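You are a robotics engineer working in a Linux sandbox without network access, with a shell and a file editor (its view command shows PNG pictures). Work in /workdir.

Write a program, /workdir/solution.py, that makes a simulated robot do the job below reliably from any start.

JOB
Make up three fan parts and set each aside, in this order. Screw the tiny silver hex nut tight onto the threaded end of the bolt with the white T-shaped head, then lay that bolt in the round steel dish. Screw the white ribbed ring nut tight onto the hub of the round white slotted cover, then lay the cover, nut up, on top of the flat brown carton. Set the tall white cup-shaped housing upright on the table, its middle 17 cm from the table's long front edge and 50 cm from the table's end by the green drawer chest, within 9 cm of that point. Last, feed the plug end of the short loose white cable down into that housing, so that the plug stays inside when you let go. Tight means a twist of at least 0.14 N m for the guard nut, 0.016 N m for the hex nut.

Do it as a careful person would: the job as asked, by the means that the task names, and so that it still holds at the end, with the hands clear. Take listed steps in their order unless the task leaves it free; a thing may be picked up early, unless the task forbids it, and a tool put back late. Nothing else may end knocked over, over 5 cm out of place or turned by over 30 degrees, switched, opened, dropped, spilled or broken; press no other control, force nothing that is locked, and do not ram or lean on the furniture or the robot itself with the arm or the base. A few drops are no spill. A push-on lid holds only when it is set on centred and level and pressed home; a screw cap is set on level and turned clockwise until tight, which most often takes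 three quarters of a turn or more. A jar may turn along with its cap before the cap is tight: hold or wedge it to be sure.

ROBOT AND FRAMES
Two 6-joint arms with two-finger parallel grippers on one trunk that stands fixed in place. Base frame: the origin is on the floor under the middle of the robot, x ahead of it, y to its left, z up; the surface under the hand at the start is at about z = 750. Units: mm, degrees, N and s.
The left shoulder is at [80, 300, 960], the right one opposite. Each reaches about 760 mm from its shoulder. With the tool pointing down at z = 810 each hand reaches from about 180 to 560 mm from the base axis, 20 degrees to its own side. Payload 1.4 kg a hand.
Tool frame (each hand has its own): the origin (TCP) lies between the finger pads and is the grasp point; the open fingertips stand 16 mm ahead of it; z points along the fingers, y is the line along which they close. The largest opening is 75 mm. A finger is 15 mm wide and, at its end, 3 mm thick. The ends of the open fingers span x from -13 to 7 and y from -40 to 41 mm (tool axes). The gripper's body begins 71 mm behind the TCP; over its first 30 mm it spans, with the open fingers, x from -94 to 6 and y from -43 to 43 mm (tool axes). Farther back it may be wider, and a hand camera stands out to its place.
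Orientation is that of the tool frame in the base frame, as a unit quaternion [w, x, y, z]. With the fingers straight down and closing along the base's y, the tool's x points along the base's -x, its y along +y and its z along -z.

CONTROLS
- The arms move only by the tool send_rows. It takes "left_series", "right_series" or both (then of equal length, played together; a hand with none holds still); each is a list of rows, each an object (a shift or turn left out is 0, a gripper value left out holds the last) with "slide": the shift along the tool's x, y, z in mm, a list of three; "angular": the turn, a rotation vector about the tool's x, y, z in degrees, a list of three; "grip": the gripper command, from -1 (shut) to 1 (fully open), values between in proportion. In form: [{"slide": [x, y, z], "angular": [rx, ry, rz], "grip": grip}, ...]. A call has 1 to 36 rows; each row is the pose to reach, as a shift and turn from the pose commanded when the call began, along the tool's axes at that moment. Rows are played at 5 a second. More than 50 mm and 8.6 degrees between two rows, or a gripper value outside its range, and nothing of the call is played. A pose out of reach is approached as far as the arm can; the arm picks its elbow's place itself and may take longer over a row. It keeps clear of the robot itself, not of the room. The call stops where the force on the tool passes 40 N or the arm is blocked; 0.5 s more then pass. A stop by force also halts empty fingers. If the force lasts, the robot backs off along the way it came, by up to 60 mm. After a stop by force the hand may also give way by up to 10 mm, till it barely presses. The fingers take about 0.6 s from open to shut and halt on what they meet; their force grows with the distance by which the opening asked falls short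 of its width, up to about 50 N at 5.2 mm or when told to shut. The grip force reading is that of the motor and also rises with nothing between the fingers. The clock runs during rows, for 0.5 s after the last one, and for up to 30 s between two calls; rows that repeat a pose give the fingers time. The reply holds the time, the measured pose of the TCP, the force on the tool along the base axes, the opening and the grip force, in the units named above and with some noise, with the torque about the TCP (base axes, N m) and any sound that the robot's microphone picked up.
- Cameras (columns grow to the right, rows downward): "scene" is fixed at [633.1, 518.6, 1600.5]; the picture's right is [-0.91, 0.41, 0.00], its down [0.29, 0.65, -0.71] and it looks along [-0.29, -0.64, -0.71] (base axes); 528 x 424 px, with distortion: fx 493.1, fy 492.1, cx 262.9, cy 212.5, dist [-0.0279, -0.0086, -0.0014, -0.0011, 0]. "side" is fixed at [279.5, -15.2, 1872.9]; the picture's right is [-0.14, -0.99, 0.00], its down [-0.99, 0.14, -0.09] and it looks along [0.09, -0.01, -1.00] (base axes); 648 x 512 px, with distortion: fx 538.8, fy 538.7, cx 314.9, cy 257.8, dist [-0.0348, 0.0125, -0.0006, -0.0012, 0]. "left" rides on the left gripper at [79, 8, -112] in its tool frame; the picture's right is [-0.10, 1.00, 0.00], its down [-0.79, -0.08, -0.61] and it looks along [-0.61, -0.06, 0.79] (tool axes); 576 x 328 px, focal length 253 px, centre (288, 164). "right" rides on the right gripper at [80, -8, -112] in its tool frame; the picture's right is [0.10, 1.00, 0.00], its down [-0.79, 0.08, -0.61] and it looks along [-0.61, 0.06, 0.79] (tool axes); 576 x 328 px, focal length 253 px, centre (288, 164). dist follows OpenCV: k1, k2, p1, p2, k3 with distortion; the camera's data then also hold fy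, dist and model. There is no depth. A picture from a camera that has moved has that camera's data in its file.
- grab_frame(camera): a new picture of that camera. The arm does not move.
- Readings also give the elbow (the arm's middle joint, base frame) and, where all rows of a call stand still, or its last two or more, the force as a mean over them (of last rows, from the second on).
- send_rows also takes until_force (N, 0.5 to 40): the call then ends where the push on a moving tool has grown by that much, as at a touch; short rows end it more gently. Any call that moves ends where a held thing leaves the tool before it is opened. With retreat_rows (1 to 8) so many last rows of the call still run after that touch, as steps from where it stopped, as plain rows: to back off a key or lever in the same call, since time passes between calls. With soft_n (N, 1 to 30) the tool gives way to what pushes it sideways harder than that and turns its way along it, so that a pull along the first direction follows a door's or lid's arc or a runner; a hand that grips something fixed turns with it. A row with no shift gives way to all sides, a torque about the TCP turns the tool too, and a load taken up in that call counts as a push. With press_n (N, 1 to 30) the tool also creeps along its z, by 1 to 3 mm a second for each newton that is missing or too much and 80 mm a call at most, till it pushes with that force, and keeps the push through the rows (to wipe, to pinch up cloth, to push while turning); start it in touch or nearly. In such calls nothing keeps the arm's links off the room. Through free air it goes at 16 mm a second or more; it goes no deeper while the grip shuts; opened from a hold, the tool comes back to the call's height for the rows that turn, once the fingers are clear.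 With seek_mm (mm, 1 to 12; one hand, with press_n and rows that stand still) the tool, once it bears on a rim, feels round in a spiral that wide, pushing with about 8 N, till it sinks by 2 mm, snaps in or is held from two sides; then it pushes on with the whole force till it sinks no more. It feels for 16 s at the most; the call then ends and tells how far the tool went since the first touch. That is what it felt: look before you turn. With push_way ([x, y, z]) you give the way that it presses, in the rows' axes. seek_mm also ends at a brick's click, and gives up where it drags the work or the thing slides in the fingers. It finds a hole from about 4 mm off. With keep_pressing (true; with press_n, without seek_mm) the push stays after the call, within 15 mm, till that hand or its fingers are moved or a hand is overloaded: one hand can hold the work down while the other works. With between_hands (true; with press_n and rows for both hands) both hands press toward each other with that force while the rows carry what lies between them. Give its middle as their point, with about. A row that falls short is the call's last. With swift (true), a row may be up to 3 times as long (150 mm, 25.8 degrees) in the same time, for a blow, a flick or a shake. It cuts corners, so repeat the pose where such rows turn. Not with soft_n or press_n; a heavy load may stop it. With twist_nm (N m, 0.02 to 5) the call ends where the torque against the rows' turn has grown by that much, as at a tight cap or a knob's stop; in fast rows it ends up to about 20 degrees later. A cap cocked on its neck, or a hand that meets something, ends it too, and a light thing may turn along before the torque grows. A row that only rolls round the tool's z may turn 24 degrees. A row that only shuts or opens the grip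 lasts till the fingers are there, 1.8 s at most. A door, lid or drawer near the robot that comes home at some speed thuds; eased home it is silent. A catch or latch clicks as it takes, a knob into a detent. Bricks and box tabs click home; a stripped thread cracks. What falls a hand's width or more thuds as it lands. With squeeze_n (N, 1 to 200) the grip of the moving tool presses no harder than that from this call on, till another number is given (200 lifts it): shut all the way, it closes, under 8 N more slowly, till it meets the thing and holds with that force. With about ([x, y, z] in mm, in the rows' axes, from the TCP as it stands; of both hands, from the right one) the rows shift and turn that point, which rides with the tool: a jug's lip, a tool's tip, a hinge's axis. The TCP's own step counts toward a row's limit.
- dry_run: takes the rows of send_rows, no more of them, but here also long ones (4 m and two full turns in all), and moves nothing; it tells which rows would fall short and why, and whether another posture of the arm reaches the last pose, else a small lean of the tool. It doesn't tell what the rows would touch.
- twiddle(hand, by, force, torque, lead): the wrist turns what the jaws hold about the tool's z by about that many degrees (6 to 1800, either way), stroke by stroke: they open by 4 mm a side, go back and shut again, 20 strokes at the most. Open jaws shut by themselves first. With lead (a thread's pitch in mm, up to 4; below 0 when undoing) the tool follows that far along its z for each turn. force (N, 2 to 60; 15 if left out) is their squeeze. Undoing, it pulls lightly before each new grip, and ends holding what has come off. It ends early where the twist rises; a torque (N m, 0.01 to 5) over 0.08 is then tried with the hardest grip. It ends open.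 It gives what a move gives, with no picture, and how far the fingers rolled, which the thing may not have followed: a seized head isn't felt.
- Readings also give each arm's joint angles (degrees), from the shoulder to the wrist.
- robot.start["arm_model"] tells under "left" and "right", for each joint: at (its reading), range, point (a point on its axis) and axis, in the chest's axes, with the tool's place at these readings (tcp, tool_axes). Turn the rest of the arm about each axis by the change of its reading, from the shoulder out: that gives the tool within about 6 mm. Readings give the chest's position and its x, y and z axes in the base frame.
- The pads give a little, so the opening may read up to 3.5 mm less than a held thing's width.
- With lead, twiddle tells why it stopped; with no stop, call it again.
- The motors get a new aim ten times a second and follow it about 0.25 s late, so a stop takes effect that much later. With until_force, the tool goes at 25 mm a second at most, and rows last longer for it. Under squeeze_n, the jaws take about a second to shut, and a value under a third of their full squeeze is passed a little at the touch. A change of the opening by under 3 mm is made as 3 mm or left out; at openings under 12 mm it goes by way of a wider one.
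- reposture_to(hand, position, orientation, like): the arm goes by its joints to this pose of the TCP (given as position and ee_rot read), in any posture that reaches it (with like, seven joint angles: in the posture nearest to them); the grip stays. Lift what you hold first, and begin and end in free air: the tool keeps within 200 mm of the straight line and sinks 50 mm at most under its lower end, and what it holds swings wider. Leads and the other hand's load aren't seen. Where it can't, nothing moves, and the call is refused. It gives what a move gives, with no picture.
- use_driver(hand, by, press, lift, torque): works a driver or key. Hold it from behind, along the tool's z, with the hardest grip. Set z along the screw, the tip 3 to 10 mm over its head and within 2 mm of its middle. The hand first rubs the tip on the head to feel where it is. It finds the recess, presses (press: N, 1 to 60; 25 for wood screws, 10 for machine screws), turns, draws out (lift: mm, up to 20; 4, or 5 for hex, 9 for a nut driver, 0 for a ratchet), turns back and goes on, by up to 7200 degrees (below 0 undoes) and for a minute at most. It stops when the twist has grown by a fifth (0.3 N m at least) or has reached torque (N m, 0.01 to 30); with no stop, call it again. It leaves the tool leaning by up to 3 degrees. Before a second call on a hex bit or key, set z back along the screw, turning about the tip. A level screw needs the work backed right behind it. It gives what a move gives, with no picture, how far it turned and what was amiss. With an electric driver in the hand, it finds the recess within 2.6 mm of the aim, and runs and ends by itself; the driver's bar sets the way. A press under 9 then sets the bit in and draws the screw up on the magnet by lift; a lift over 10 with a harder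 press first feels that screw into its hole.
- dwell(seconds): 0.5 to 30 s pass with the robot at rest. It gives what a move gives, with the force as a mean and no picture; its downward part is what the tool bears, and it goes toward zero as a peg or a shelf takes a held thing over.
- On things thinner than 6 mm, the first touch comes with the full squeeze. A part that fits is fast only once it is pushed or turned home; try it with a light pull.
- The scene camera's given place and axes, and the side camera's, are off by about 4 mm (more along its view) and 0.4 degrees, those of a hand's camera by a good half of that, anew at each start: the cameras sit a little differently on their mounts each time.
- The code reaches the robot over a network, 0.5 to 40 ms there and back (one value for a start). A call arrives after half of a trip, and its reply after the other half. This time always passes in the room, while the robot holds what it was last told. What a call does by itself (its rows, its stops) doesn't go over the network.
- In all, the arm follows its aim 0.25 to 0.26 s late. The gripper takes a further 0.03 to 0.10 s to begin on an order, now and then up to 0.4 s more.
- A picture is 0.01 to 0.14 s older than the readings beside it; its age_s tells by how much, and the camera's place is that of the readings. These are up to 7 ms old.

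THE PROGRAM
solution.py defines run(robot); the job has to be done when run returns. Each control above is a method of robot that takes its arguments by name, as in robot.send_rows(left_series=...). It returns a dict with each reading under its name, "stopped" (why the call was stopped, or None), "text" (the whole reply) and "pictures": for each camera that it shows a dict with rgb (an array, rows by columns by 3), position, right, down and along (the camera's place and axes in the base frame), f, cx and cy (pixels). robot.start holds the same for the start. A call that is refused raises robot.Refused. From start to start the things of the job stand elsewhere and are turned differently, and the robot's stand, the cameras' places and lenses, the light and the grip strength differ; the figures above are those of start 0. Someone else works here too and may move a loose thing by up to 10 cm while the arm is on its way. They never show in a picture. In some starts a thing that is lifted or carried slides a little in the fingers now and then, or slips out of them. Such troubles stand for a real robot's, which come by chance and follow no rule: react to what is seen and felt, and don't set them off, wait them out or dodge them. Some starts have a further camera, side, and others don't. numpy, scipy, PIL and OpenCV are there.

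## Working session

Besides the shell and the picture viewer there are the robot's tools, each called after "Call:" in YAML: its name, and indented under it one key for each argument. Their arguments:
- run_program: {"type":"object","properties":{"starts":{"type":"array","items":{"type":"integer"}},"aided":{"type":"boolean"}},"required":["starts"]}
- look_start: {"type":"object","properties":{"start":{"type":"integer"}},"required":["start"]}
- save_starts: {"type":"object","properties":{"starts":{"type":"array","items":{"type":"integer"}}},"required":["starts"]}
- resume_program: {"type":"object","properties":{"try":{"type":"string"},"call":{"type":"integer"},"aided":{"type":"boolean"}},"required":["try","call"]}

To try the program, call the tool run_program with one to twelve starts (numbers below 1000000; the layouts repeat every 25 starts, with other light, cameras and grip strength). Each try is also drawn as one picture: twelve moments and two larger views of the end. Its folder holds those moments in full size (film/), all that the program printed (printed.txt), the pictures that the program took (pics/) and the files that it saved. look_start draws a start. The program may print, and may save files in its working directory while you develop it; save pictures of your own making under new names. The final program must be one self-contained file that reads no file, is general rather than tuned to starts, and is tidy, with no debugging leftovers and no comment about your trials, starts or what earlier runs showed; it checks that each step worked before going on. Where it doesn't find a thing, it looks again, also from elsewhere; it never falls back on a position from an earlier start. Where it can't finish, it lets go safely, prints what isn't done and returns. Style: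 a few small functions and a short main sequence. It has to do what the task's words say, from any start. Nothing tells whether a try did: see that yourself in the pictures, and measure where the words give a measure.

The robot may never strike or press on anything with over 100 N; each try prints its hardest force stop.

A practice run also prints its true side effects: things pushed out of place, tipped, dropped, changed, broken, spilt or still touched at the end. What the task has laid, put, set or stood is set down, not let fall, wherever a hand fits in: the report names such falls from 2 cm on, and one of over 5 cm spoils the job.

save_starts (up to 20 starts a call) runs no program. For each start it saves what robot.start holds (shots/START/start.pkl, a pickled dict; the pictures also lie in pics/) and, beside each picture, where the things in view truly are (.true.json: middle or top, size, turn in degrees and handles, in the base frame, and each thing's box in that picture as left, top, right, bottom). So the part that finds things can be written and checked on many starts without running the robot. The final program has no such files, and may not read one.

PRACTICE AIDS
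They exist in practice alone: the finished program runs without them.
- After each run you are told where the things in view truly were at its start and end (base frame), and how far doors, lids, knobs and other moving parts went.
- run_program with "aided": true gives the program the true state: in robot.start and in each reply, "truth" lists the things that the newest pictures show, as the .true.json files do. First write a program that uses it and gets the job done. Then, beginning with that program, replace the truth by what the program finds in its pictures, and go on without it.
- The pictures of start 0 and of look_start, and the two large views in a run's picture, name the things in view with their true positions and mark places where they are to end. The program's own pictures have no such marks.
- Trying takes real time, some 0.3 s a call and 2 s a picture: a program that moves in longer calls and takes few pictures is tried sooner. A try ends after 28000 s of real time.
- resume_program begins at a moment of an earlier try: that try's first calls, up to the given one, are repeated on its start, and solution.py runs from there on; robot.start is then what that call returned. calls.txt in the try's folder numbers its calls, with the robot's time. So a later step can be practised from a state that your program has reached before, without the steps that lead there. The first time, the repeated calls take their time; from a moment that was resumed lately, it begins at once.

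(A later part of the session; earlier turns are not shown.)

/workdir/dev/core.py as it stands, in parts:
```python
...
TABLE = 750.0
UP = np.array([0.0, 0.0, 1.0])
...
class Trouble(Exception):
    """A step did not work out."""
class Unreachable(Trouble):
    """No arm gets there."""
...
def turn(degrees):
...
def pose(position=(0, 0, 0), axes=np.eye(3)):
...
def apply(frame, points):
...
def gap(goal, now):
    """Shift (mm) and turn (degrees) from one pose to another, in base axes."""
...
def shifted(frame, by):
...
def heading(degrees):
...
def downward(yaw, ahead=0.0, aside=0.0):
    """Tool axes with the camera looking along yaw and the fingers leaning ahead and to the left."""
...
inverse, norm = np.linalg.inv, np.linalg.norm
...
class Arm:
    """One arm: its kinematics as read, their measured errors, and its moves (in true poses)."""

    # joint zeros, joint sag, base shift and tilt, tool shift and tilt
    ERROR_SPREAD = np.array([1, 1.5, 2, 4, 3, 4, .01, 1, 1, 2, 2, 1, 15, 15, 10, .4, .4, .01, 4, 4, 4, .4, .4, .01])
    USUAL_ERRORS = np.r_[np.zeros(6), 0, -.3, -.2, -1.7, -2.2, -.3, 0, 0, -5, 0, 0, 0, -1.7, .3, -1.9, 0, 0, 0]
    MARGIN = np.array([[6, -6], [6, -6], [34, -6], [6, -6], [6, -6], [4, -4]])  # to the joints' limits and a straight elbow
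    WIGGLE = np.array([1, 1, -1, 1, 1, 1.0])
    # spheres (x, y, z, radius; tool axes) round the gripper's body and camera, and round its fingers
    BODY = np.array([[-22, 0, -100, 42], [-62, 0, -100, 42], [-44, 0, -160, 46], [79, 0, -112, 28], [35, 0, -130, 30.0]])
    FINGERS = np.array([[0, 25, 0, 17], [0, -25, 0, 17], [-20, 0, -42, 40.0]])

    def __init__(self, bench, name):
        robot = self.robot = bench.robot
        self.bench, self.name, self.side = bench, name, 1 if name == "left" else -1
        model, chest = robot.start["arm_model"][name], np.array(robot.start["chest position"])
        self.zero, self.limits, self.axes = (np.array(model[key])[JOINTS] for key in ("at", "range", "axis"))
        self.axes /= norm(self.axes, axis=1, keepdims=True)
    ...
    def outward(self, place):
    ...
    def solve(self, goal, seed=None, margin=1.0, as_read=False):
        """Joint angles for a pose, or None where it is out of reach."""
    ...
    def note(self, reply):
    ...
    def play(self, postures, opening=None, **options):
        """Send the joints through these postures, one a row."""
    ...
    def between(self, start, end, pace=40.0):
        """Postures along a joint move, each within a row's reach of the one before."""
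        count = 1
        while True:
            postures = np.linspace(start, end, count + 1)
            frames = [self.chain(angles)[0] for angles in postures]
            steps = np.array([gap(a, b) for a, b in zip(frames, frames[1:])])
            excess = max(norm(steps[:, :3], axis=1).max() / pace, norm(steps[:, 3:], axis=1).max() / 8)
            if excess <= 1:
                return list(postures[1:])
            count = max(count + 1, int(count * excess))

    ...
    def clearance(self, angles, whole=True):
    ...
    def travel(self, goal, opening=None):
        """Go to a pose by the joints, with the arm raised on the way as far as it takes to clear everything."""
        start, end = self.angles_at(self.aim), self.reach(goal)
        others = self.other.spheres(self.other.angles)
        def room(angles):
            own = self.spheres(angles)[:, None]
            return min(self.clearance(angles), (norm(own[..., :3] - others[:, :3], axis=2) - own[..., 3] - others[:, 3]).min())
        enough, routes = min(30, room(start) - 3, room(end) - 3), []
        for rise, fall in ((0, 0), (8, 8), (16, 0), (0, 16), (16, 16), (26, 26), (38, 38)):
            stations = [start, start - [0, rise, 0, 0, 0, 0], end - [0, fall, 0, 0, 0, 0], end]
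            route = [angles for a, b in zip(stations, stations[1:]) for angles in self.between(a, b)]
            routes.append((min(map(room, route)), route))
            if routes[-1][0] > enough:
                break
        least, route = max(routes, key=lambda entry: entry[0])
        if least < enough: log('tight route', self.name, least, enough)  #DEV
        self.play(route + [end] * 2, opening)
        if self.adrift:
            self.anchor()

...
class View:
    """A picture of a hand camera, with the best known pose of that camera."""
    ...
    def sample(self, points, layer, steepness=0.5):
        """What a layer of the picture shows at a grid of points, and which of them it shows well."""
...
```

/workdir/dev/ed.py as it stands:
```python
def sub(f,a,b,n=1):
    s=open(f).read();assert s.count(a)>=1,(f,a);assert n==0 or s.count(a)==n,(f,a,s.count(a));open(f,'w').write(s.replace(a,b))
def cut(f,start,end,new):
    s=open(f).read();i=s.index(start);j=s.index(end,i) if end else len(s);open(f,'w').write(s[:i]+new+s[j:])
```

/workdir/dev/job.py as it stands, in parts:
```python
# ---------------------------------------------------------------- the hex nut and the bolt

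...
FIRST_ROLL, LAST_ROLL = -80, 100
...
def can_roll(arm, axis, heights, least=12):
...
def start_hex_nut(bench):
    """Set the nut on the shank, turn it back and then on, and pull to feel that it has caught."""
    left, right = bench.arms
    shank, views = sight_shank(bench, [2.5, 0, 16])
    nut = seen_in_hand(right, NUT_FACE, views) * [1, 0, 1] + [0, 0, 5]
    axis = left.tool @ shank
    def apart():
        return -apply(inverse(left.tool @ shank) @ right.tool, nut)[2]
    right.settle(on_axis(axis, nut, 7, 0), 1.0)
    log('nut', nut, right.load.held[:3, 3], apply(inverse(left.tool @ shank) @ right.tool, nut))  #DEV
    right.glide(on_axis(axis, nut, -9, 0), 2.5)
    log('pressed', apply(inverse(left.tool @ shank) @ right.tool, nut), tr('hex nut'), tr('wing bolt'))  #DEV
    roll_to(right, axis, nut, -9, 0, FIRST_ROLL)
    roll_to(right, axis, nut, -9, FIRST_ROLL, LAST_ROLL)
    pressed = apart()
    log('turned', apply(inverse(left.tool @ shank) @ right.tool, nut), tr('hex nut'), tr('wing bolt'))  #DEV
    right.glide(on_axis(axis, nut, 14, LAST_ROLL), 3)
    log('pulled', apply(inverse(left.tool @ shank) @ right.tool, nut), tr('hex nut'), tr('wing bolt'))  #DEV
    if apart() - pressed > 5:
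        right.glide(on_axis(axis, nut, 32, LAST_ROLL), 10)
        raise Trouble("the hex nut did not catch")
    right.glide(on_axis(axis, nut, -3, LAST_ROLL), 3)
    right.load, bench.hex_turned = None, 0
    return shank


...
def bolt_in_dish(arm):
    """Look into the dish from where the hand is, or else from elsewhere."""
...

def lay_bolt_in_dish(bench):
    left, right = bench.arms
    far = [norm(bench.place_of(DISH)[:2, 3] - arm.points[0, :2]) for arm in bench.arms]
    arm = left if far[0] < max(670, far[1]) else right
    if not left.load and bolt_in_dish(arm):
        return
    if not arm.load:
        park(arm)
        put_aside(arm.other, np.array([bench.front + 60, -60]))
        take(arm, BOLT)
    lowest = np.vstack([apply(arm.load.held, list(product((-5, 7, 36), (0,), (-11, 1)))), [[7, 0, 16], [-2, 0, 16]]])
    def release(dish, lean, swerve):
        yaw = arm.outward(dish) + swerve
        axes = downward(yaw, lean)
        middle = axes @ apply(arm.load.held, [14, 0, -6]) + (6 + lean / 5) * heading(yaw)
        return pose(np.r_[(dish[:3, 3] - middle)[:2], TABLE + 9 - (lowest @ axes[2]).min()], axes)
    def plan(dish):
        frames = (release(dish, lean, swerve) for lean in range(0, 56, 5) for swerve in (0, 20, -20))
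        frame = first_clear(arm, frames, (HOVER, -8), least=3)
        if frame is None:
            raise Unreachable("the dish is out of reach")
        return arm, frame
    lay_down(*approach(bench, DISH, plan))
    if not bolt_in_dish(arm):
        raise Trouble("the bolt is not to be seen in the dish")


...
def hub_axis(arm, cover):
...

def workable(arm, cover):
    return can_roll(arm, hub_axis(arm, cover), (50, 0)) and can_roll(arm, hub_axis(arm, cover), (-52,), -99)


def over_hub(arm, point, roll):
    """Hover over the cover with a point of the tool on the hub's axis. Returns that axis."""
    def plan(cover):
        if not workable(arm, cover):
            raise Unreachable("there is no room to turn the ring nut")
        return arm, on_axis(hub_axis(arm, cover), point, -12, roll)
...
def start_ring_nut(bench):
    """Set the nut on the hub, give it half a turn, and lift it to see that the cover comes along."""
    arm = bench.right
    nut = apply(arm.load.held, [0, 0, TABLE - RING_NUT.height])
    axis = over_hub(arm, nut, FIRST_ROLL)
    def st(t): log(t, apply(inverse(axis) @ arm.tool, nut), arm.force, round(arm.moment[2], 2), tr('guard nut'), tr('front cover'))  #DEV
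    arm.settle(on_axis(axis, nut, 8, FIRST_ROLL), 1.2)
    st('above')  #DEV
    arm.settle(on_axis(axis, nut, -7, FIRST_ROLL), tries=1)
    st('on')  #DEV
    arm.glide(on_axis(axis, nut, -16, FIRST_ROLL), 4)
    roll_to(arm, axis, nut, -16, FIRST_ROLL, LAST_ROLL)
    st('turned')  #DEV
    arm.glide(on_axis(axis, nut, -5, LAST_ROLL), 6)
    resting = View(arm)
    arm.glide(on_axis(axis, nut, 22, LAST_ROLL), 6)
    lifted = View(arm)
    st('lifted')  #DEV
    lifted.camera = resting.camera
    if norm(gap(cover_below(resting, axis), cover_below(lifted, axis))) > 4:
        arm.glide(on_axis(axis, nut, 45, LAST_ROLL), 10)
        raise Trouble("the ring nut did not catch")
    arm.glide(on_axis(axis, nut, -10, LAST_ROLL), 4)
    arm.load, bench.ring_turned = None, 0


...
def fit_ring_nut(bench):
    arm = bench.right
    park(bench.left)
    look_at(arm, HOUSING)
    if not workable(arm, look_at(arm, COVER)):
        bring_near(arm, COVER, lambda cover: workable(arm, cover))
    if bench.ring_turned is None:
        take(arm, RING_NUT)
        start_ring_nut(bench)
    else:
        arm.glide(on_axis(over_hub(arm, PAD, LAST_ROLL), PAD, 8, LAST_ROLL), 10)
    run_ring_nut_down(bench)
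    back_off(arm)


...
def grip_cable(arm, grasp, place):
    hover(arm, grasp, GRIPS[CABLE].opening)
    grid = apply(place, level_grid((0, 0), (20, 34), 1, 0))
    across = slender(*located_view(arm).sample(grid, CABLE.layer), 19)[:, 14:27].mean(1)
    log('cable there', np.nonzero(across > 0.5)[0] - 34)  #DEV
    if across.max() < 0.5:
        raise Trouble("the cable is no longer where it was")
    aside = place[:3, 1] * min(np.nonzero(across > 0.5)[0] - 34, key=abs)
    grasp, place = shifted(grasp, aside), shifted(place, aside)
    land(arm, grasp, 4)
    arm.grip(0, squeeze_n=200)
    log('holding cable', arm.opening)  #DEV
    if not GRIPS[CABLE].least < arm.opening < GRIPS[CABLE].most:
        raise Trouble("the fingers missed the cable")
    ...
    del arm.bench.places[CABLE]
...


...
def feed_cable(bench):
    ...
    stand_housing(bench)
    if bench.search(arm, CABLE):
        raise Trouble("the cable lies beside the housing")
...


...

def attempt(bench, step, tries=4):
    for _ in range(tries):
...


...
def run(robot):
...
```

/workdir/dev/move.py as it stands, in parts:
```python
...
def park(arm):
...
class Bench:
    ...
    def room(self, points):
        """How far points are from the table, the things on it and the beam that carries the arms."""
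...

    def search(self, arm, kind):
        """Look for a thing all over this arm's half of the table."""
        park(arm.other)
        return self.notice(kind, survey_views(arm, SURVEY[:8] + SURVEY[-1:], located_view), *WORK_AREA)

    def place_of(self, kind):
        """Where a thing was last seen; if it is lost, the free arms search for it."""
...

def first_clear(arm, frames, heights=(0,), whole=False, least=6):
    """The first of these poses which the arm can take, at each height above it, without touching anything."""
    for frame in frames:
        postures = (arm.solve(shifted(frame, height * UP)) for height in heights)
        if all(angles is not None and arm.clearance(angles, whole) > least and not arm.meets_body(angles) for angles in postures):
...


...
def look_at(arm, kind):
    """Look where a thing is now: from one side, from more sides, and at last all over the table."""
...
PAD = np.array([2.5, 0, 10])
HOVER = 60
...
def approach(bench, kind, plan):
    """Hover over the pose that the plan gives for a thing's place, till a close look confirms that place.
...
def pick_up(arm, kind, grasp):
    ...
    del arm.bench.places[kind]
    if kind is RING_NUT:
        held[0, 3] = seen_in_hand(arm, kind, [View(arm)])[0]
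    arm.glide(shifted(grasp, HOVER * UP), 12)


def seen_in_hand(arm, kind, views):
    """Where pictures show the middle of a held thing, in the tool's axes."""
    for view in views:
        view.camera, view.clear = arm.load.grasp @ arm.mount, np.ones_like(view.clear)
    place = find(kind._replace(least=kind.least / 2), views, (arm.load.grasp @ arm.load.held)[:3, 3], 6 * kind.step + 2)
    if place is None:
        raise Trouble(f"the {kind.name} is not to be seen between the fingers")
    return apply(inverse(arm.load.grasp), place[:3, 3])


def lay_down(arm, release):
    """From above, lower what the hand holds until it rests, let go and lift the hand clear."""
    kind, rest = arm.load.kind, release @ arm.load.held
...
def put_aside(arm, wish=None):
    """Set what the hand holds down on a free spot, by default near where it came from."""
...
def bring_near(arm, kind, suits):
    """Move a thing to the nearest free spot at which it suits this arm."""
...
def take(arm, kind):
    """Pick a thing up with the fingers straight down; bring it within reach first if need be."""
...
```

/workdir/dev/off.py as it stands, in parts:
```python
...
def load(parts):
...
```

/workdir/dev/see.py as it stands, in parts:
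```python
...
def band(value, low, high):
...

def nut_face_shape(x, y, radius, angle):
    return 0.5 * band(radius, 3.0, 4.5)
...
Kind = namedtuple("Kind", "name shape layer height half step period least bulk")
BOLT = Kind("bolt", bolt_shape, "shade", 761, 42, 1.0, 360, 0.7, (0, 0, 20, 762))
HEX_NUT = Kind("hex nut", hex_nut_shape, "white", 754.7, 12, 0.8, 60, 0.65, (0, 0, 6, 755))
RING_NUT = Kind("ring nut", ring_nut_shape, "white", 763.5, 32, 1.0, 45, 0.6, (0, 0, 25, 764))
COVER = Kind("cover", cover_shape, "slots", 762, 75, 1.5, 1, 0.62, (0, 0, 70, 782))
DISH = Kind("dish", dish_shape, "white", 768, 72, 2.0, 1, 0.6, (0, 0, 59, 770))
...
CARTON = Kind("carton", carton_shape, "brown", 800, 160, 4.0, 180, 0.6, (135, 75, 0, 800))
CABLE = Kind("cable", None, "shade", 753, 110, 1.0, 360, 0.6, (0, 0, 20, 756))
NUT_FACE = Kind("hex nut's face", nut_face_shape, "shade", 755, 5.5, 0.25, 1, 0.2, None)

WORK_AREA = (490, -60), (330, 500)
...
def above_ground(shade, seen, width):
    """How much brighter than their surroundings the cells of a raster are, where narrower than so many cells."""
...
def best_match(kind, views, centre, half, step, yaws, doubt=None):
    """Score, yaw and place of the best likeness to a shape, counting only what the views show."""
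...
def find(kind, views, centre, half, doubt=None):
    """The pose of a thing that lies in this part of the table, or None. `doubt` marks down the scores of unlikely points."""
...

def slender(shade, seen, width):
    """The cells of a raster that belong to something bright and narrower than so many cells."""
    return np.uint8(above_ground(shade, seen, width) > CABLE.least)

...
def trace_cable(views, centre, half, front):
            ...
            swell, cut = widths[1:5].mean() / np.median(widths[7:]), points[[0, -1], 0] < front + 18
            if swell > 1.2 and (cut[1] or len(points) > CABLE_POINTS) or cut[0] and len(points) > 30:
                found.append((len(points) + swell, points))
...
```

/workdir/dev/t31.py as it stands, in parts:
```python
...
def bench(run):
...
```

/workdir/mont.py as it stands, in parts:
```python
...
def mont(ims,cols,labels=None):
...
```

```bash
cd /workdir/dev; sed -n 72,84p ../runs/030_start119/out.txt | cut -c1-120; cat > t38.py <<'EOF'
from off import *
g=load('core,see,move,job');globals().update(g);g['log']=lambda *a:None
import re,glob
ims=[];lab=[]
F=[f for f in sorted(glob.glob('/workdir/runs/0[23][0-9]*/out.txt')) if f[14:17]>='028' and '028_start111' not in f]
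def ann(x,y,r,a):return 0.5*band(r,13.5,18)
for f in F:
    L=open(f).read();run=f.split('/')[3]
    for m in re.finditer(r'holding ring nut ([\d.]+)\n\[(\d+) \d+s\] ring nut \[([^\]]*)\] ([-\d.]+) ([\d.]+)',L):
        c=int(m[2]);st,calls=pickle.load(open(f'/workdir/runs/{run}/rec.pkl','rb'))
        r=types.SimpleNamespace(start=st);b=types.SimpleNamespace(robot=r,front=0);arm=Arm(b,calls[c-1][1]['camera']);arm.note(calls[c-2][2])
        r.grab_frame=lambda camera:calls[c-1][2];v=View(arm)
        grasp=pose([400,0,759],downward(0))@pose(-PAD);v.camera=grasp@arm.mount;v.clear=np.ones_like(v.clear)
        out=[]
        for k in(RING_NUT,RING_NUT._replace(layer='shade'),RING_NUT._replace(layer='shade',shape=ann,half=21,period=1,step=.5)):
            s,y,q=best_match(k,[v],[400,0],8,k.step,np.arange(0,k.period,5));out.append(f'{apply(inverse(grasp),q)[:2].round(1)} {s:.2f}')
        print(run,c,m[1],m[5],' | '.join(out))
        ims.append(cv2.resize(v.rgb[80:190,228:348,::-1],None,fx=2.2,fy=2.2,interpolation=cv2.INTER_CUBIC));lab.append(run[9:])
        del st,calls
cv2.imwrite('/workdir/v/a.png',mont(ims,7,lab))
EOF
python3 t38.py
```

```text
[242 567s] located 28 [-2.04 -0.69  0.81  0.31  0.26 -0.  ]
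[242 567s] dish [637.2   50.02 768.  ] 0 0.83
[242 567s] contrast 1.3914070415496829
[245 576s] located 193 [-3.2  -0.78 -1.6   0.04  0.11 -0.03]
[245 576s] housing [ 617.3  -166.88  898.  ] 218.5 0.65
[247 580s] located 363 [-0.12 -0.72 -0.14 -0.05 -0.08 -0.2 ]
[247 580s] cover [ 424.61 -133.23  762.  ] 0 0.88
[249 584s] located 106 [-4.44 -4.86  0.46 -0.26 -0.02 -0.08]
[249 584s] ring nut [457.89   0.17 763.5 ] 0.0 0.8
[253 594s] landed [-0.84 -1.67 -1.8 ]
[254 595s] holding ring nut 45.6
[255 595s] ring nut [459.9   -2.52 763.5 ] 41.5 0.63
[258 600s] not located
028_start108 261 45.1 0.75 [4.6 0.2] 0.75 | [3.9 0.1] 0.71 | [ 0.  -0.2] 0.58
028_start108 278 45.4 0.72 [ 2.4 -0.4] 0.71 | [ 3.4 -0.6] 0.69 | [-0.3 -0.4] 0.56
028_start113 259 45.2 0.72 [ 5.1 -0.1] 0.73 | [ 5.2 -0. ] 0.70 | [0.7 0.2] 0.57
028_start116 259 45.2 0.73 [ 4.4 -0.3] 0.73 | [ 4.4 -0.2] 0.70 | [-0.1 -0.9] 0.58
028_start116 275 45.1 0.71 [ 1.4 -3.6] 0.71 | [ 1.7 -3.8] 0.67 | [-2.9 -3.7] 0.61
029_start101 272 45.1 0.73 [ 4.3 -0.8] 0.73 | [ 4.4 -0.9] 0.69 | [ 0.4 -0.8] 0.58
029_start117 268 45.1 0.7 [-4.3 -0.1] 0.70 | [-4.4 -0.2] 0.67 | [-5.5  0. ] 0.45
029_start120 264 44.9 0.57 [ 4.7 -2. ] 0.58 | [ 5.2 -1.9] 0.52 | [ 4.2 -1.6] 0.59
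029_start120 280 45.2 0.72 [ 1.4 -2.2] 0.70 | [ 0.8 -2.3] 0.68 | [-1.8 -2.1] 0.46
029_start122 279 45.1 0.72 [3.8 3.2] 0.72 | [3.4 3.2] 0.69 | [-0.1  3.5] 0.57
029_start124 274 43.8 0.6 [4.6 1.1] 0.59 | [6.2 1.2] 0.58 | [4. 1.] 0.54
030_start103 252 44.9 0.72 [3.2 1.7] 0.72 | [3.2 1.7] 0.68 | [-1.   1.2] 0.57
030_start103 269 44.4 0.68 [4.3 0.7] 0.68 | [4.8 0.6] 0.67 | [1.2 1.1] 0.59
030_start106 282 44.5 0.63 [ 4.  -3.7] 0.65 | [ 5.6 -3.6] 0.64 | [ 0.9 -3.4] 0.53
030_start106 297 44.5 0.73 [ 5.4 -3.4] 0.73 | [ 5.3 -3.4] 0.69 | [ 1.1 -3.2] 0.54
030_start107 271 44.4 0.72 [4.2 0.8] 0.72 | [4.2 0.7] 0.69 | [-0.3  1.1] 0.51
030_start118 255 45.7 0.69 [ 3.  -0.9] 0.68 | [ 3.5 -0.9] 0.68 | [-1.3 -0.7] 0.52
030_start119 255 45.6 0.63 [6.  1.2] 0.63 | [8.5 1.1] 0.55 | [5.2 1.1] 0.56
030_start119 279 45.4 0.56 [1.5 0.6] 0.55 | [ 5.5 -0. ] 0.53 | [0.9 1. ] 0.55
030_start119 313 45.6 0.12 [2.6 1.2] 0.18 | [2.9 1.1] 0.35 | [2.5 1.1] 0.50
030_start119 335 44.5 0.56 [2.6 0.1] 0.54 | [6.5 0.7] 0.54 | [1.4 0.5] 0.48
030_start119 351 45.6 0.73 [4.6 1.1] 0.73 | [4.6 1. ] 0.69 | [0.2 1.3] 0.55
030_start136 270 44.5 0.66 [ 1.1 -0.3] 0.66 | [ 0.6 -0.3] 0.66 | [-3.8 -0.4] 0.49
030_start142 267 45.0 0.72 [10.5 -2. ] 0.73 | [10.5 -2. ] 0.66 | [ 6.5 -2.3] 0.57
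```

View /workdir/v/a.png

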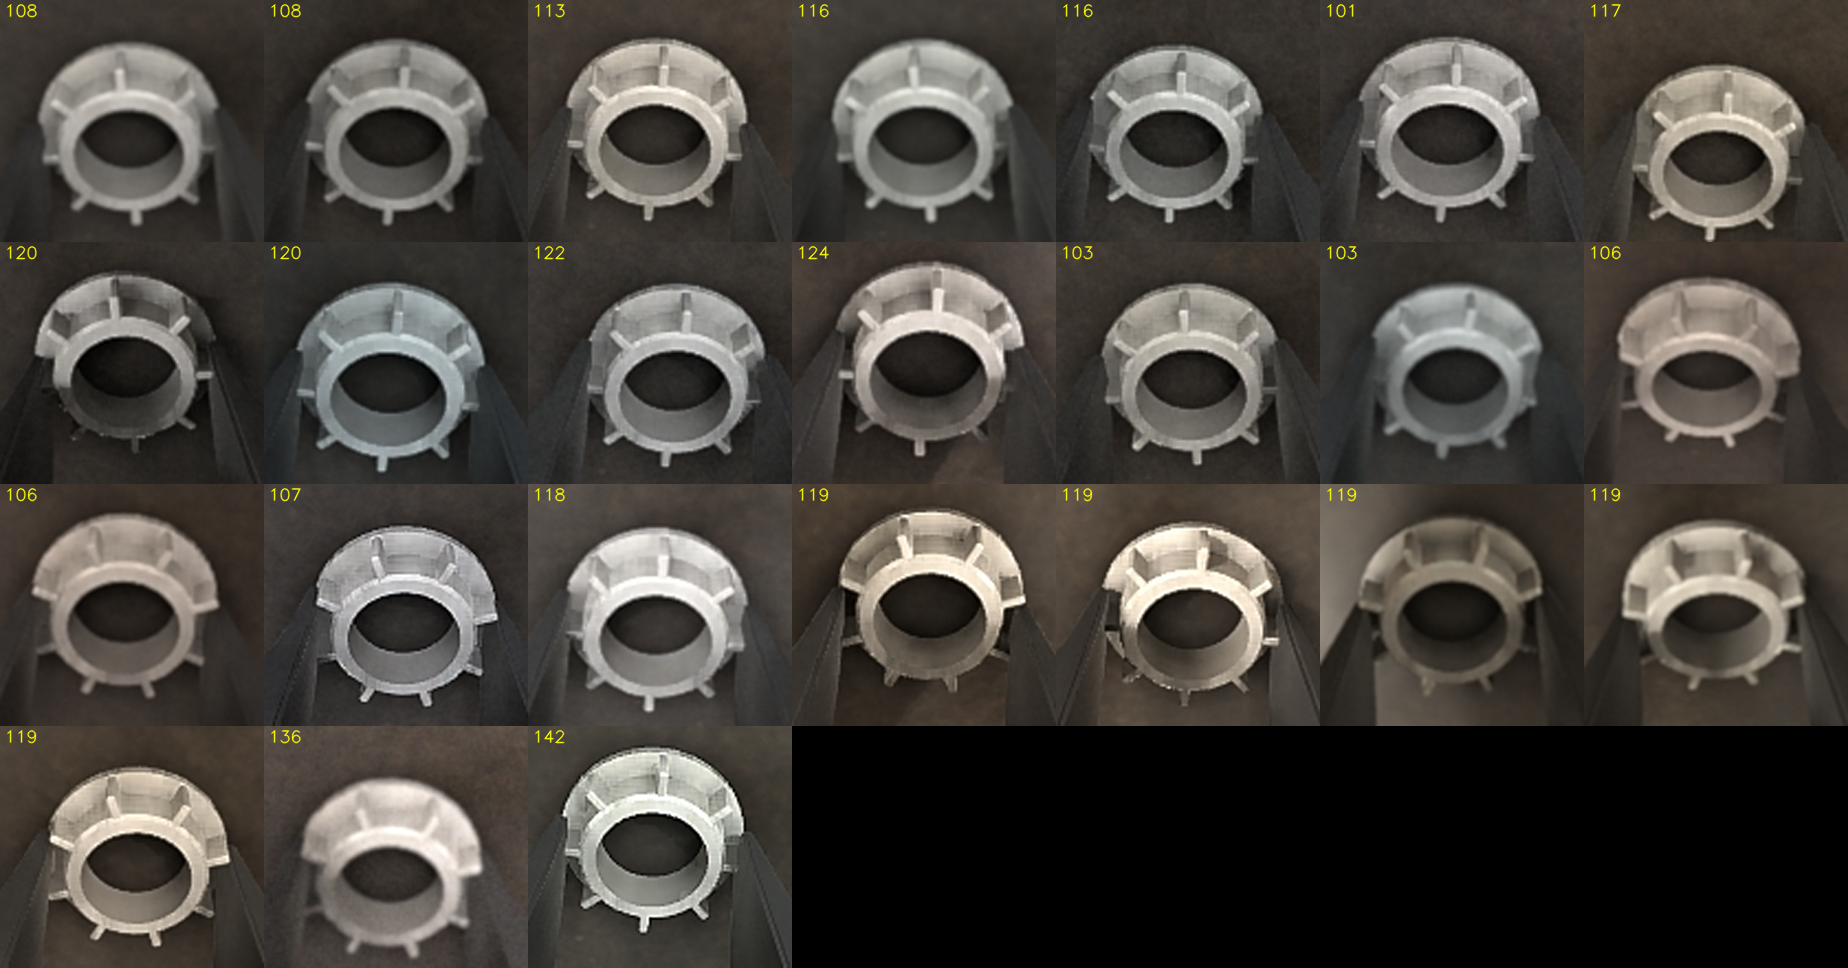

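```bash
cd /workdir/dev; python3 - <<'EOF'
import pickle,numpy as np
np.set_printoptions(precision=1,suppress=True)
st,calls=pickle.load(open(f'/workdir/runs/030_start119/rec.pkl','rb'))
for i in list(range(247,259))+list(range(279,282)):
    n,k,d=calls[i]
    print(i+1,n,[len(v) for v in k.values() if isinstance(v,list)],d.get('time'),d.get('right_joint angles'),d.get('right_position'),d.get('stopped'),[l for l in d.get('text','').splitlines() if not l.startswith(('left','right','time','chest','truth'))][:3] if n=='send_rows' else '')
print(calls[256][1]['right_series'][-1])
EOF
```

```text
248 send_rows [15] 584.2 [41.2, 65.2, 0.0, 38.0, 81.8, 88.0, -73.8] [444.1, -12.2, 833.4] None []
249 grab_frame [] None None None None 
250 send_rows [5] 586.5 [41.2, 65.3, 0.0, 37.8, 81.9, 88.0, -73.9] [444.2, -12.0, 833.3] None []
251 send_rows [6] 588.3 [41.3, 69.1, 0.0, 40.3, 75.5, 88.0, -73.9] [448.2, -7.3, 789.3] None []
252 send_rows [14] 591.6 [41.5, 69.1, 0.0, 43.8, 72.2, 88.0, -73.8] [444.7, -8.1, 774.3] None []
253 send_rows [7] 593.6 [41.5, 68.9, 0.0, 45.1, 70.4, 88.0, -73.8] [446.6, -6.9, 770.2] None []
254 send_rows [5] 595.4 [41.4, 69.1, 0.0, 44.9, 70.6, 88.0, -73.8] [446.3, -7.5, 769.3] None []
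255 grab_frame [] None None None None 
256 send_rows [8] 597.7 [41.4, 69.7, 0.0, 32.8, 83.9, 88.0, -73.8] [444.6, -9.1, 818.2] None []
257 send_rows [8] 599.9 [31.2, 37.4, 0.0, 87.9, 61.3, 87.9, -76.2] [400.8, -136.5, 838.3] None []
258 grab_frame [] None None None None 
259 send_rows [5] 601.9 [31.1, 37.4, 0.0, 87.3, 61.4, 87.9, -76.2] [404.1, -134.9, 840.4] None []
280 send_rows [8] 645.5 [32.4, 70.2, 0.0, 31.7, 84.1, 87.7, 69.6] [439.9, -2.6, 821.5] None []
281 send_rows [23] 650.8 [30.4, 37.6, 0.0, 86.7, 61.9, 88.2, -76.8] [408.2, -139.4, 842.1] None []
282 grab_frame [] None None None None 
{'slide': [98.17208843450877, 89.51205684661173, -10.412524873811435], 'angular': [-0.004724883515994108, -0.9836108348002878, 7.866145641743971]}
```

```bash
cd /workdir/dev; cat > t39.py <<'EOF'
from t31 import *
g['log']=lambda *a:None
def analyse(b,carton=None):
    if carton is not None:b.places[CARTON]=shifted(b.places[CARTON],carton)
    dish=b.places[DISH]
    for arm in b.arms:
        grasp=pose([400,0,758],downward(0))@pose(-PAD);held=inverse(grasp)@pose([400,0,761])
        lowest=np.vstack([apply(held,list(product((-5,7,36),(0,),(-11,1)))),[[7,0,16],[-2,0,16]]])
        print(arm.name,round(norm(dish[:2,3]-arm.points[0,:2])))
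        for swerve in(-40,-20,0,20,40):
            out=[]
            for lean in range(30,66,5):
                yaw=arm.outward(dish)+swerve;axes=downward(yaw,lean);middle=axes@apply(held,[14,0,-6])+(6+lean/5)*heading(yaw)
                f=pose(np.r_[(dish[:3,3]-middle)[:2],TABLE+9-(lowest@axes[2]).min()],axes)
                P=[arm.solve(shifted(f,h*UP)) for h in(60,-8)]
                if any(p is None for p in P):out.append('   -   ');continue
                c=b.clutter;a=min(arm.clearance(p,False) for p in P);b.clutter=c[:0];n=min(arm.clearance(p,False) for p in P);b.clutter=c
                out.append(f'{a:3.0f}/{n:3.0f}')
            print('  ',f'{swerve:3d}',*out)
if __name__=='__main__':
    b,V=bench('030_start121')
    for k in(BOLT,HEX_NUT):del b.places[k]
    print({k.name:p[:2,3].round() for k,p in b.places.items()})
    analyse(b);analyse(b,[39,-38,0])
EOF
python3 t39.py
```

```text
{'carton': array([437., 185.]), 'housing': array([ 646., -224.]), 'cover': array([ 479., -157.]), 'dish': array([668.,  -5.]), 'ring nut': array([487., -54.]), 'cable': array([ 393., -466.])}
left 680
   -40    -       -       -       -       -       -    -24/-24 -37/-37
   -20    -       -       -       -    -28/-28 -28/-28 -29/-29 -37/-37
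     0    -       -       -     12/ 12   2/  2 -11/-11 -24/-24 -37/-37
    20    -       -       -       -      2/  2 -11/-11 -24/-24 -37/-37
    40    -       -       -       -       -       -    -28/-28 -37/-37
right 675
   -40    -       -       -       -       -    -11/-11 -24/-24 -37/-37
   -20    -       -       -      2/  2 -10/-10 -20/-20 -24/-24 -37/-37
     0    -       -       -     -7/ -7 -12/-12 -15/-15 -24/-24 -37/-37
    20    -       -       -    -14/-14 -21/-21 -22/-22 -24/-24 -37/-37
    40    -       -       -       -       -    -15/-15 -24/-24 -37/-37
left 680
   -40    -       -       -       -       -       -    -29/-29 -37/-37
   -20    -       -       -       -    -28/-28 -28/-28 -29/-29 -37/-37
     0    -       -       -    -26/-26 -27/-27 -28/-28 -28/-28 -37/-37
    20    -       -       -       -      2/  2 -11/-11 -24/-24 -37/-37
    40    -       -       -       -       -       -    -28/-28 -37/-37
right 675
   -40    -       -       -       -       -    -11/-11 -24/-24 -37/-37
   -20    -       -       -      2/  2 -10/-10 -20/-20 -24/-24 -37/-37
     0    -       -       -     -7/ -7 -12/-12 -15/-15 -24/-24 -37/-37
    20    -       -       -    -14/-14 -21/-21 -22/-22 -24/-24 -37/-37
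    40    -       -       -       -       -    -15/-15 -24/-24 -37/-37
```

```bash
cd /workdir/dev; cat > e_6.py <<'EOF'
from ed import *
sub('core.py','[79, 0, -112, 28]','[79, 0, -112, 24]')
sub('core.py','''norm(steps[:, 3:], axis=1).max() / 8)
''','''norm(steps[:, 3:], axis=1).max() / 8,
                         abs(end - start)[:5].max() / count / 7)
''')
sub('core.py','''            routes.append((min(map(room, route)), route))
''','''            route = list(uniform_filter1d([start] + route + [end] * 3, 4, axis=0, mode="nearest"))
            routes.append((min(map(room, route)), route))
''')
sub('core.py','self.play(route + [end] * 2, opening)','self.play(route, opening)')
sub('move.py','''def first_clear(arm, frames, heights=(0,), whole=False, least=6):''','''def first_clear(arm, frames, heights=(0,), whole=False, least=6, margin=1.0):''')
sub('move.py','arm.solve(shifted(frame, height * UP)) for height','arm.solve(shifted(frame, height * UP), margin=margin) for height')
cut('job.py','def lay_bolt_in_dish(bench):','# ------','''def dish_release(arm, dish):
    """A pose that lays the bolt on the dish's floor: as upright as the reach allows, and rolled if the camera needs room."""
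    def release(roll, lean, swerve):
        yaw = arm.outward(dish) + swerve
        axes = downward(yaw, lean) @ turn([0, 0, roll])
        middle = axes @ [-11, 0, 13] + (6 + lean / 5) * heading(yaw)
        lowest = min(axes[2] @ corner for corner in product((8, -5), (24, -24), (18,)))
        return pose(np.r_[(dish[:3, 3] - middle)[:2], TABLE + 9 - lowest], axes)
    for margin, rolls in ((1.0, [0]), (0.6, [0, 40, -40])):
        frames = (release(*choice) for choice in product(rolls, range(10, 66, 5), (0, 20, -20)))
        frame = first_clear(arm, frames, (HOVER, -8), least=4, margin=margin)
        if frame is not None:
            return frame
    return None


def lay_bolt_in_dish(bench):
    def plan(dish, arms):
        for arm in arms:
            frame = dish_release(arm, dish)
            if frame is not None:
                return arm, frame
        raise Unreachable("the dish is out of reach")
    arm, _ = plan(bench.place_of(DISH), bench.arms)
    if not bench.left.load and bolt_in_dish(arm):
        return
    if not arm.load:
        park(arm)
        put_aside(arm.other, np.array([bench.front + 60, -60]))
        take(arm, BOLT)
    approach(bench, DISH, lambda dish: plan(dish, [arm]))
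    lay_down(*plan(bench.places[DISH], [arm]))
    if not bolt_in_dish(arm):
        raise Trouble("the bolt is not to be seen in the dish")


''')
EOF
python3 e_6.py; cat > t40.py <<'EOF'
from t31 import *
g['log']=lambda *a:None
b,V=bench('030_start121')
for k in(BOLT,HEX_NUT):del b.places[k]
d0=b.places[DISH]
for cm in([0,0,0],[39,-38,0]):
  b.places[CARTON]=shifted(b.places[CARTON],cm)
  for dy in(-60,-30,0,30,60):
    out=[]
    for dx in(-30,0,30,60,90):
        d=b.places[DISH]=shifted(d0,[dx,dy,0]);s=''
        for a in b.arms:
            t=time.time();f=dish_release(a,d)
            s+=f'{a.name[0]}{norm(d[:2,3]-a.points[0,:2]):.0f}:'+('--     ' if f is None else f'{np.degrees(np.arccos(-f[2,2])):.0f},{a.solve(f,margin=.3)[5]:4.0f}')+' '
        out.append(s)
    print(dy,' | '.join(out),round(time.time()-t,1))
EOF
python3 t40.py
```

```text
-60 l683:45,  -3 r623:30,   2  | l709:50,  -3 r651:40,  21  | l735:55, -42 r679:45,  20  | l761:--      r708:50,  19  | l787:--      r736:55,  56  0.8
-30 l668:45,  -3 r635:35,   2  | l694:50,  -3 r663:45,  20  | l720:55, -57 r690:45,  20  | l747:60, -42 r718:50,   3  | l774:--      r746:60,  42  0.8
0 l653:40,  -3 r648:35,   3  | l680:45,  -3 r675:45,  20  | l707:50,  -3 r702:50,   3  | l734:55, -42 r730:55,  41  | l761:--      r757:60,  42  0.8
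30 l640:40,  16 r663:40,   3  | l667:45,  15 r689:45,   3  | l694:50,  14 r716:50,   3  | l722:55, -42 r742:55,  42  | l750:60, -42 r769:--       1.1
60 l627:35,  16 r678:45,   3  | l655:40,  16 r704:50, -13  | l683:50,  14 r730:55,  42  | l711:50, -42 r756:60,  42  | l739:60, -42 r783:--       1.1
-60 l683:45,  -3 r623:30,   2  | l709:50,  -3 r651:40,  21  | l735:55,  36 r679:45,  20  | l761:--      r708:50,  19  | l787:--      r736:55,  56  0.8
-30 l668:45,  15 r635:35,   2  | l694:45,  36 r663:45,  20  | l720:50,  36 r690:45,  20  | l747:60, -55 r718:50,   3  | l774:--      r746:60,  42  0.8
0 l653:40,  16 r648:35,   3  | l680:50,  14 r675:45,  20  | l707:50,  36 r702:50,   3  | l734:55,  36 r730:55,  41  | l761:--      r757:60,  42  0.8
30 l640:40,  16 r663:40,   3  | l667:45,  15 r689:45,   3  | l694:50,  14 r716:50,   3  | l722:55,  36 r742:55,  42  | l750:--      r769:--       1.1
60 l627:30,  -3 r678:45,   3  | l655:35, -41 r704:50, -13  | l683:45,  53 r730:55,  42  | l711:50,  52 r756:60,  42  | l739:60,  50 r783:--       1.1
```

```bash
cd /workdir/dev; cat > e_7.py <<'EOF'
from ed import *
sub('see.py','''def nut_face_shape(x, y, radius, angle):''','''def ring_hole_shape(x, y, radius, angle):
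    return 0.8 * (np.minimum(radius - 2, np.hypot(x + 8, y)) < 17) - 0.8 * (np.maximum(radius, np.hypot(x + 8.5, y) + 1) < 13.5)


def nut_face_shape(x, y, radius, angle):''')
sub('see.py','''NUT_FACE = Kind(''','''RING_HOLE = Kind("ring nut's hole", ring_hole_shape, "shade", 763.5, 18, 0.6, 1, 0.4, None)
NUT_FACE = Kind(''')
EOF
python3 e_7.py; sed -i "s/for k in(RING_NUT,RING_NUT._replace(layer='shade'),/for k in(RING_NUT,RING_HOLE,/" t38.py; python3 t38.py | cut -c1-100
```

```text
028_start108 261 45.1 0.75 [4.6 0.2] 0.75 | [-0.9  0.1] 0.79 | [ 0.  -0.2] 0.58
028_start108 278 45.4 0.72 [ 2.4 -0.4] 0.71 | [-1.2 -0.7] 0.76 | [-0.3 -0.4] 0.56
028_start113 259 45.2 0.72 [ 5.1 -0.1] 0.73 | [-0.1 -0.2] 0.76 | [0.7 0.2] 0.57
028_start116 259 45.2 0.73 [ 4.4 -0.3] 0.73 | [-0.9 -0.6] 0.77 | [-0.1 -0.9] 0.58
028_start116 275 45.1 0.71 [ 1.4 -3.6] 0.71 | [-3.5 -4. ] 0.77 | [-2.9 -3.7] 0.61
029_start101 272 45.1 0.73 [ 4.3 -0.8] 0.73 | [-0.4 -1.2] 0.76 | [ 0.4 -0.8] 0.58
029_start117 268 45.1 0.7 [-4.3 -0.1] 0.70 | [-5.7 -0.2] 0.47 | [-5.5  0. ] 0.45
029_start120 264 44.9 0.57 [ 4.7 -2. ] 0.58 | [ 3.3 -1.4] 0.64 | [ 4.2 -1.6] 0.59
029_start120 280 45.2 0.72 [ 1.4 -2.2] 0.70 | [-3.1 -2.4] 0.69 | [-1.8 -2.1] 0.46
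029_start122 279 45.1 0.72 [3.8 3.2] 0.72 | [-0.9  3.1] 0.76 | [-0.1  3.5] 0.57
029_start124 274 43.8 0.6 [4.6 1.1] 0.59 | [2.2 0.8] 0.65 | [4. 1.] 0.54
030_start103 252 44.9 0.72 [3.2 1.7] 0.72 | [-1.8  1.4] 0.76 | [-1.   1.2] 0.57
030_start103 269 44.4 0.68 [4.3 0.7] 0.68 | [0.1 0.8] 0.74 | [1.2 1.1] 0.59
030_start106 282 44.5 0.63 [ 4.  -3.7] 0.65 | [-1.5 -3.3] 0.64 | [ 0.9 -3.4] 0.53
030_start106 297 44.5 0.73 [ 5.4 -3.4] 0.73 | [ 0.2 -3.3] 0.80 | [ 1.1 -3.2] 0.54
030_start107 271 44.4 0.72 [4.2 0.8] 0.72 | [-1.   0.9] 0.77 | [-0.3  1.1] 0.51
030_start118 255 45.7 0.69 [ 3.  -0.9] 0.68 | [-2.2 -0.8] 0.77 | [-1.3 -0.7] 0.52
030_start119 255 45.6 0.63 [6.  1.2] 0.63 | [3.8 1. ] 0.71 | [5.2 1.1] 0.56
030_start119 279 45.4 0.56 [1.5 0.6] 0.55 | [-0.3  0.6] 0.62 | [0.9 1. ] 0.55
030_start119 313 45.6 0.12 [2.6 1.2] 0.18 | [1.2 1.1] 0.61 | [2.5 1.1] 0.50
030_start119 335 44.5 0.56 [2.6 0.1] 0.54 | [-1.4 -0. ] 0.58 | [1.4 0.5] 0.48
030_start119 351 45.6 0.73 [4.6 1.1] 0.73 | [-0.4  1.1] 0.79 | [0.2 1.3] 0.55
030_start136 270 44.5 0.66 [ 1.1 -0.3] 0.66 | [-4.8 -0.8] 0.77 | [-3.8 -0.4] 0.49
030_start142 267 45.0 0.72 [10.5 -2. ] 0.73 | [ 5.9 -2.5] 0.70 | [ 6.5 -2.3] 0.57
```

```bash
cd /workdir/dev; cat > e_8.py <<'EOF'
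from ed import *
sub('move.py','''    if kind is RING_NUT:
        held[0, 3] = seen_in_hand(arm, kind, [View(arm)])[0]
''','')
cut('move.py','def seen_in_hand(','def lay_down','''def seen_in_hand(arm, kind, views):
    """Where pictures show the middle of a thing that was picked up with the fingers straight down, in the tool's axes."""
    grasp = pose(arm.load.grasp[:3, 3], downward(0))
    for view in views:
        view.camera, view.clear = grasp @ arm.mount, np.ones_like(view.clear)
    place = find(kind, views, (grasp @ arm.load.held)[:3, 3], 14 * kind.step)
    if place is None:
        raise Trouble(f"the {kind.name} is not to be seen between the fingers")
    return apply(inverse(grasp), place[:3, 3]) * [1, 0, 1]


''')
sub('see.py','"shade", 755, 5.5, 0.25, 1, 0.2, None)','"shade", 755, 5.5, 0.25, 1, 0.1, None)')
sub('see.py','"shade", 763.5, 18, 0.6, 1, 0.4, None)','"shade", 763.5, 18, 0.8, 1, 0.3, None)')
sub('job.py','seen_in_hand(right, NUT_FACE, views) * [1, 0, 1] + [0, 0, 5]','seen_in_hand(right, NUT_FACE, views) + [0, 0, 5]')
sub('job.py','''    arm = bench.right
    nut = apply(arm.load.held, [0, 0, TABLE - RING_NUT.height])
    axis = over_hub(arm, nut, FIRST_ROLL)
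''','''    arm, cover = bench.right, bench.places[COVER]
    nut = seen_in_hand(arm, RING_HOLE, [View(arm)]) + [0, 0, RING_NUT.height - TABLE]
    axis = over_hub(arm, nut, FIRST_ROLL)
    if norm(gap(cover, bench.places[COVER])) < 12:  # it was seen better before the nut hid it
        axis = hub_axis(arm, cover)
    axis = axis @ pose([2, 0, 0])  # the hand gives way outward as it presses
''')
sub('job.py','''def workable(arm, cover):
    return can_roll(arm, hub_axis(arm, cover), (50, 0)) and''','''def workable(arm, cover, least):
    return can_roll(arm, hub_axis(arm, cover), (50, 0), least) and''')
sub('job.py','        if not workable(arm, cover):','        if not workable(arm, cover, 4):')
sub('job.py','''    if not workable(arm, look_at(arm, COVER)):
        bring_near(arm, COVER, lambda cover: workable(arm, cover))
''','''    if not workable(arm, look_at(arm, COVER), 14):
        bring_near(arm, COVER, lambda cover: workable(arm, cover, 25))
        look_at(arm, COVER)
''')
sub('see.py','''def slender(shade, seen, width):''','''def slender(shade, seen, width, least=CABLE.least):''')
sub('see.py','above_ground(shade, seen, width) > CABLE.least','above_ground(shade, seen, width) > least')
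sub('job.py','sample(grid, CABLE.layer), 19)[:, 14:27]','sample(grid, CABLE.layer), 19, 0.35)[:, 14:27]')
sub('see.py','if swell > 1.2 and (cut[1]','if swell > 1.2 and widths[1:5].mean() > 7 and (cut[1]')
sub('move.py','''    def search(self, arm, kind):''','''    def search(self, arm, kind, area=WORK_AREA):''')
sub('move.py','located_view), *WORK_AREA)','located_view), *area)')
sub('job.py','bench.search(arm, CABLE):','bench.search(arm, CABLE, (top, 130)):')
sub('job.py','def attempt(bench, step, tries=4):','def attempt(bench, step, tries=6):')
EOF
python3 e_8.py; grep -h "face \[" ../runs/0[23][089]*/out.txt | awk '{printf "%s ", $NF}'; echo; grep -h "\] nut \[" ../runs/0[23][089]*/out.txt | cut -c1-100;  grep -h -E "\] (shank|pressed|pulled) " ../runs/030*/out.txt | cut -c1-160
```

```text
0.22 0.47 0.44 0.16 0.41 0.51 0.28 0.33 0.41 0.25 0.17 0.17 0.46 0.43 0.53 0.5 0.59 0.52 
[106 227s] nut [-0.97  0.   13.6 ] [0.52 0.   8.9 ] [ 0.24  0.07 -6.19]
[111 227s] nut [ 4.22  0.   15.07] [ 3.94  0.   10.37] [ 0.02 -0.26 -6.3 ]
[106 222s] nut [ 3.82  0.   15.66] [ 2.69 -0.   10.97] [-0.9   0.35 -6.63]
[105 230s] nut [-0.82  0.   14.69] [ 2.59 -0.    9.96] [ 0.83  0.09 -6.79]
[118 236s] nut [ 2.1  0.  15.1] [ 2.31  0.   10.39] [ 0.84 -0.05 -6.6 ]
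[109 239s] nut [ 5.22  0.   15.04] [ 4.45 -0.   10.35] [-0.37 -0.56 -5.7 ]
[109 226s] nut [ 3.79  0.   14.88] [ 4.14  0.   10.17] [ 0.6 -0.4 -7.2]
[106 227s] nut [ 2.95  0.   14.83] [ 3.97  0.   10.12] [ 0.12  0.08 -7.21]
[116 224s] nut [ 3.52  0.   15.06] [ 3.45 -0.   10.36] [ 0.03 -0.83 -6.65]
[109 238s] nut [ 3.25  0.   14.89] [ 2.83  0.   10.19] [ 0.08 -0.24 -7.74]
[106 233s] nut [ 0.95  0.   13.35] [2.01 0.   8.65] [ 0.25 -0.14 -6.98]
[118 250s] nut [ 3.31  0.   13.95] [ 3.42 -0.    9.25] [ 0.64  0.62 -7.13]
[118 227s] nut [ 3.68  0.   15.32] [ 3.58 -0.   10.63] [ 0.01 -0.43 -6.44]
[107 227s] nut [ 5.93  0.   15.25] [ 5.04  0.   10.57] [-0.22 -0.41 -6.76]
[105 222s] nut [ 5.07  0.   14.96] [ 4.78 -0.   10.26] [ 0.34 -0.1  -6.6 ]
[107 236s] nut [ 5.27  0.   14.92] [ 4.09 -0.   10.24] [ 1.64 -0.47 -5.92]
[106 223s] nut [ 7.67  0.   14.9 ] [ 3.93  0.   10.26] [ 0.06 -0.4  -7.32]
[111 229s] nut [ 5.61  0.   15.25] [ 4.06 -0.   10.56] [ 0.54 -0.41 -6.21]
[103 223s] shank [ 1.46 -3.59  0.84] 28.23195490329821 [ 0.87 -1.09 -0.51] [array([0.66, 0.75]), array([-0.05,  0.76]), array([-0.45, -0.24]), array([ 0.44, -0.
[107 235s] pressed [-0.6  -0.81 -1.06] ([372.0, -136.0, 891.0], -93.0, 23) ([364.0, -128.0, 870.0], 34.0, 26)
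[110 246s] pulled [-1.09  2.03 -1.82] ([371.0, -139.0, 902.0], 110.0, 22) ([366.0, -132.0, 881.0], 34.0, 22)
[117 246s] shank [-0.35  1.64  2.13] 28.516856249172708 [ 3.64 -0.33 -0.49] [array([1.82, 1.52]), array([-0.79,  1.4 ]), array([-0.13, -1.4 ]), array([ 1.03, -0
[119 252s] pressed [0.15 0.29 0.84] ([385.0, -166.0, 898.0], -98.0, 16) ([382.0, -159.0, 876.0], 35.0, 17)
[122 262s] pulled [ 0.86  4.57 -0.13] ([385.0, -167.0, 905.0], 102.0, 16) ([382.0, -162.0, 883.0], 35.0, 14)
[115 217s] shank [ 1.31 -0.75 -0.87] 28.471099674603042 [ 1.61 -0.09 -0.11] [array([1.41, 0.98]), array([-0.57,  1.81]), array([-0.67,  0.01]), array([ 0.78, -0
[119 229s] pressed [ 0.17 -0.04  0.82] ([271.0, -137.0, 897.0], -82.0, 16) ([268.0, -131.0, 874.0], 25.0, 17)
[122 240s] pulled [0.65 4.2  0.12] ([271.0, -140.0, 907.0], 119.0, 16) ([269.0, -135.0, 885.0], 24.0, 14)
[105 220s] shank [ 0.31 -1.94  1.17] 27.142171484929612 [ 1.51 -0.19 -0.16] [array([1.46, 1.87]), array([-0.03,  1.93]), array([-0.96, -0.78]), array([ 1.09, -0
[108 229s] pressed [-1.72 -1.85 -0.11] ([323.0, -144.0, 898.0], -90.0, 15) ([317.0, -137.0, 875.0], 31.0, 17)
[111 240s] pulled [-0.37  0.97 -0.25] ([321.0, -144.0, 907.0], 172.0, 16) ([318.0, -140.0, 885.0], 30.0, 14)
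[104 218s] shank [ 1.79 -0.71 -0.07] 28.156874433082177 [ 0.44 -0.47 -0.08] [array([0.93, 2.18]), array([1.34, 0.1 ]), array([-0.2 , -0.64]), array([ 0.45, -0.4
[106 225s] pressed [ 0.69 -0.84  0.26] ([324.0, -140.0, 899.0], -91.0, 16) ([320.0, -134.0, 877.0], 34.0, 18)
[109 235s] pulled [1.02 2.23 0.03] ([323.0, -142.0, 907.0], 110.0, 17) ([320.0, -137.0, 886.0], 33.0, 15)
[103 222s] shank [ 1.05  0.42 -3.41] 28.612798730091335 [ 1.56 -0.33 -0.21] [array([1.99, 1.13]), array([-0.27,  1.81]), array([ 0.58, -0.76]), array([ 0.72, -0
[108 238s] pressed [ 1.18 -0.23  0.39] ([368.0, -134.0, 894.0], -93.0, 15) ([364.0, -128.0, 872.0], 36.0, 18)
[111 249s] pulled [-0.14  2.07 -0.33] ([367.0, -136.0, 901.0], 108.0, 18) ([364.0, -131.0, 879.0], 35.0, 16)
[105 219s] shank [ 0.21 -0.81  2.59] 27.55292470181381 [ 1.07 -0.37 -0.15] [array([2.84, 2.  ]), array([-0.68,  2.12]), array([-0.27,  0.04]), array([ 1.05, -0.
[107 225s] pressed [-2.27  0.09  0.86] ([324.0, -134.0, 900.0], -89.0, 16) ([318.0, -130.0, 877.0], 30.0, 17)
[110 236s] pulled [0.12 2.01 0.35] ([321.0, -136.0, 908.0], 174.0, 14) ([319.0, -132.0, 885.0], 30.0, 12)
[108 218s] shank [ 0.53  0.02 -1.21] 28.204980826873467 [ 0.23 -0.54 -0.07] [array([1.8, 1.9]), array([0.15, 2.5 ]), array([-0.51, -0.25]), array([ 1.02, -0.93]
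[112 231s] pressed [-1.29 -0.02 -1.75] ([272.0, -131.0, 897.0], -84.0, 16) ([266.0, -127.0, 874.0], 25.0, 18)
[115 242s] pulled [ 1.09  0.62 -1.61] ([269.0, -134.0, 907.0], 175.0, 15) ([267.0, -129.0, 884.0], 26.0, 13)
```

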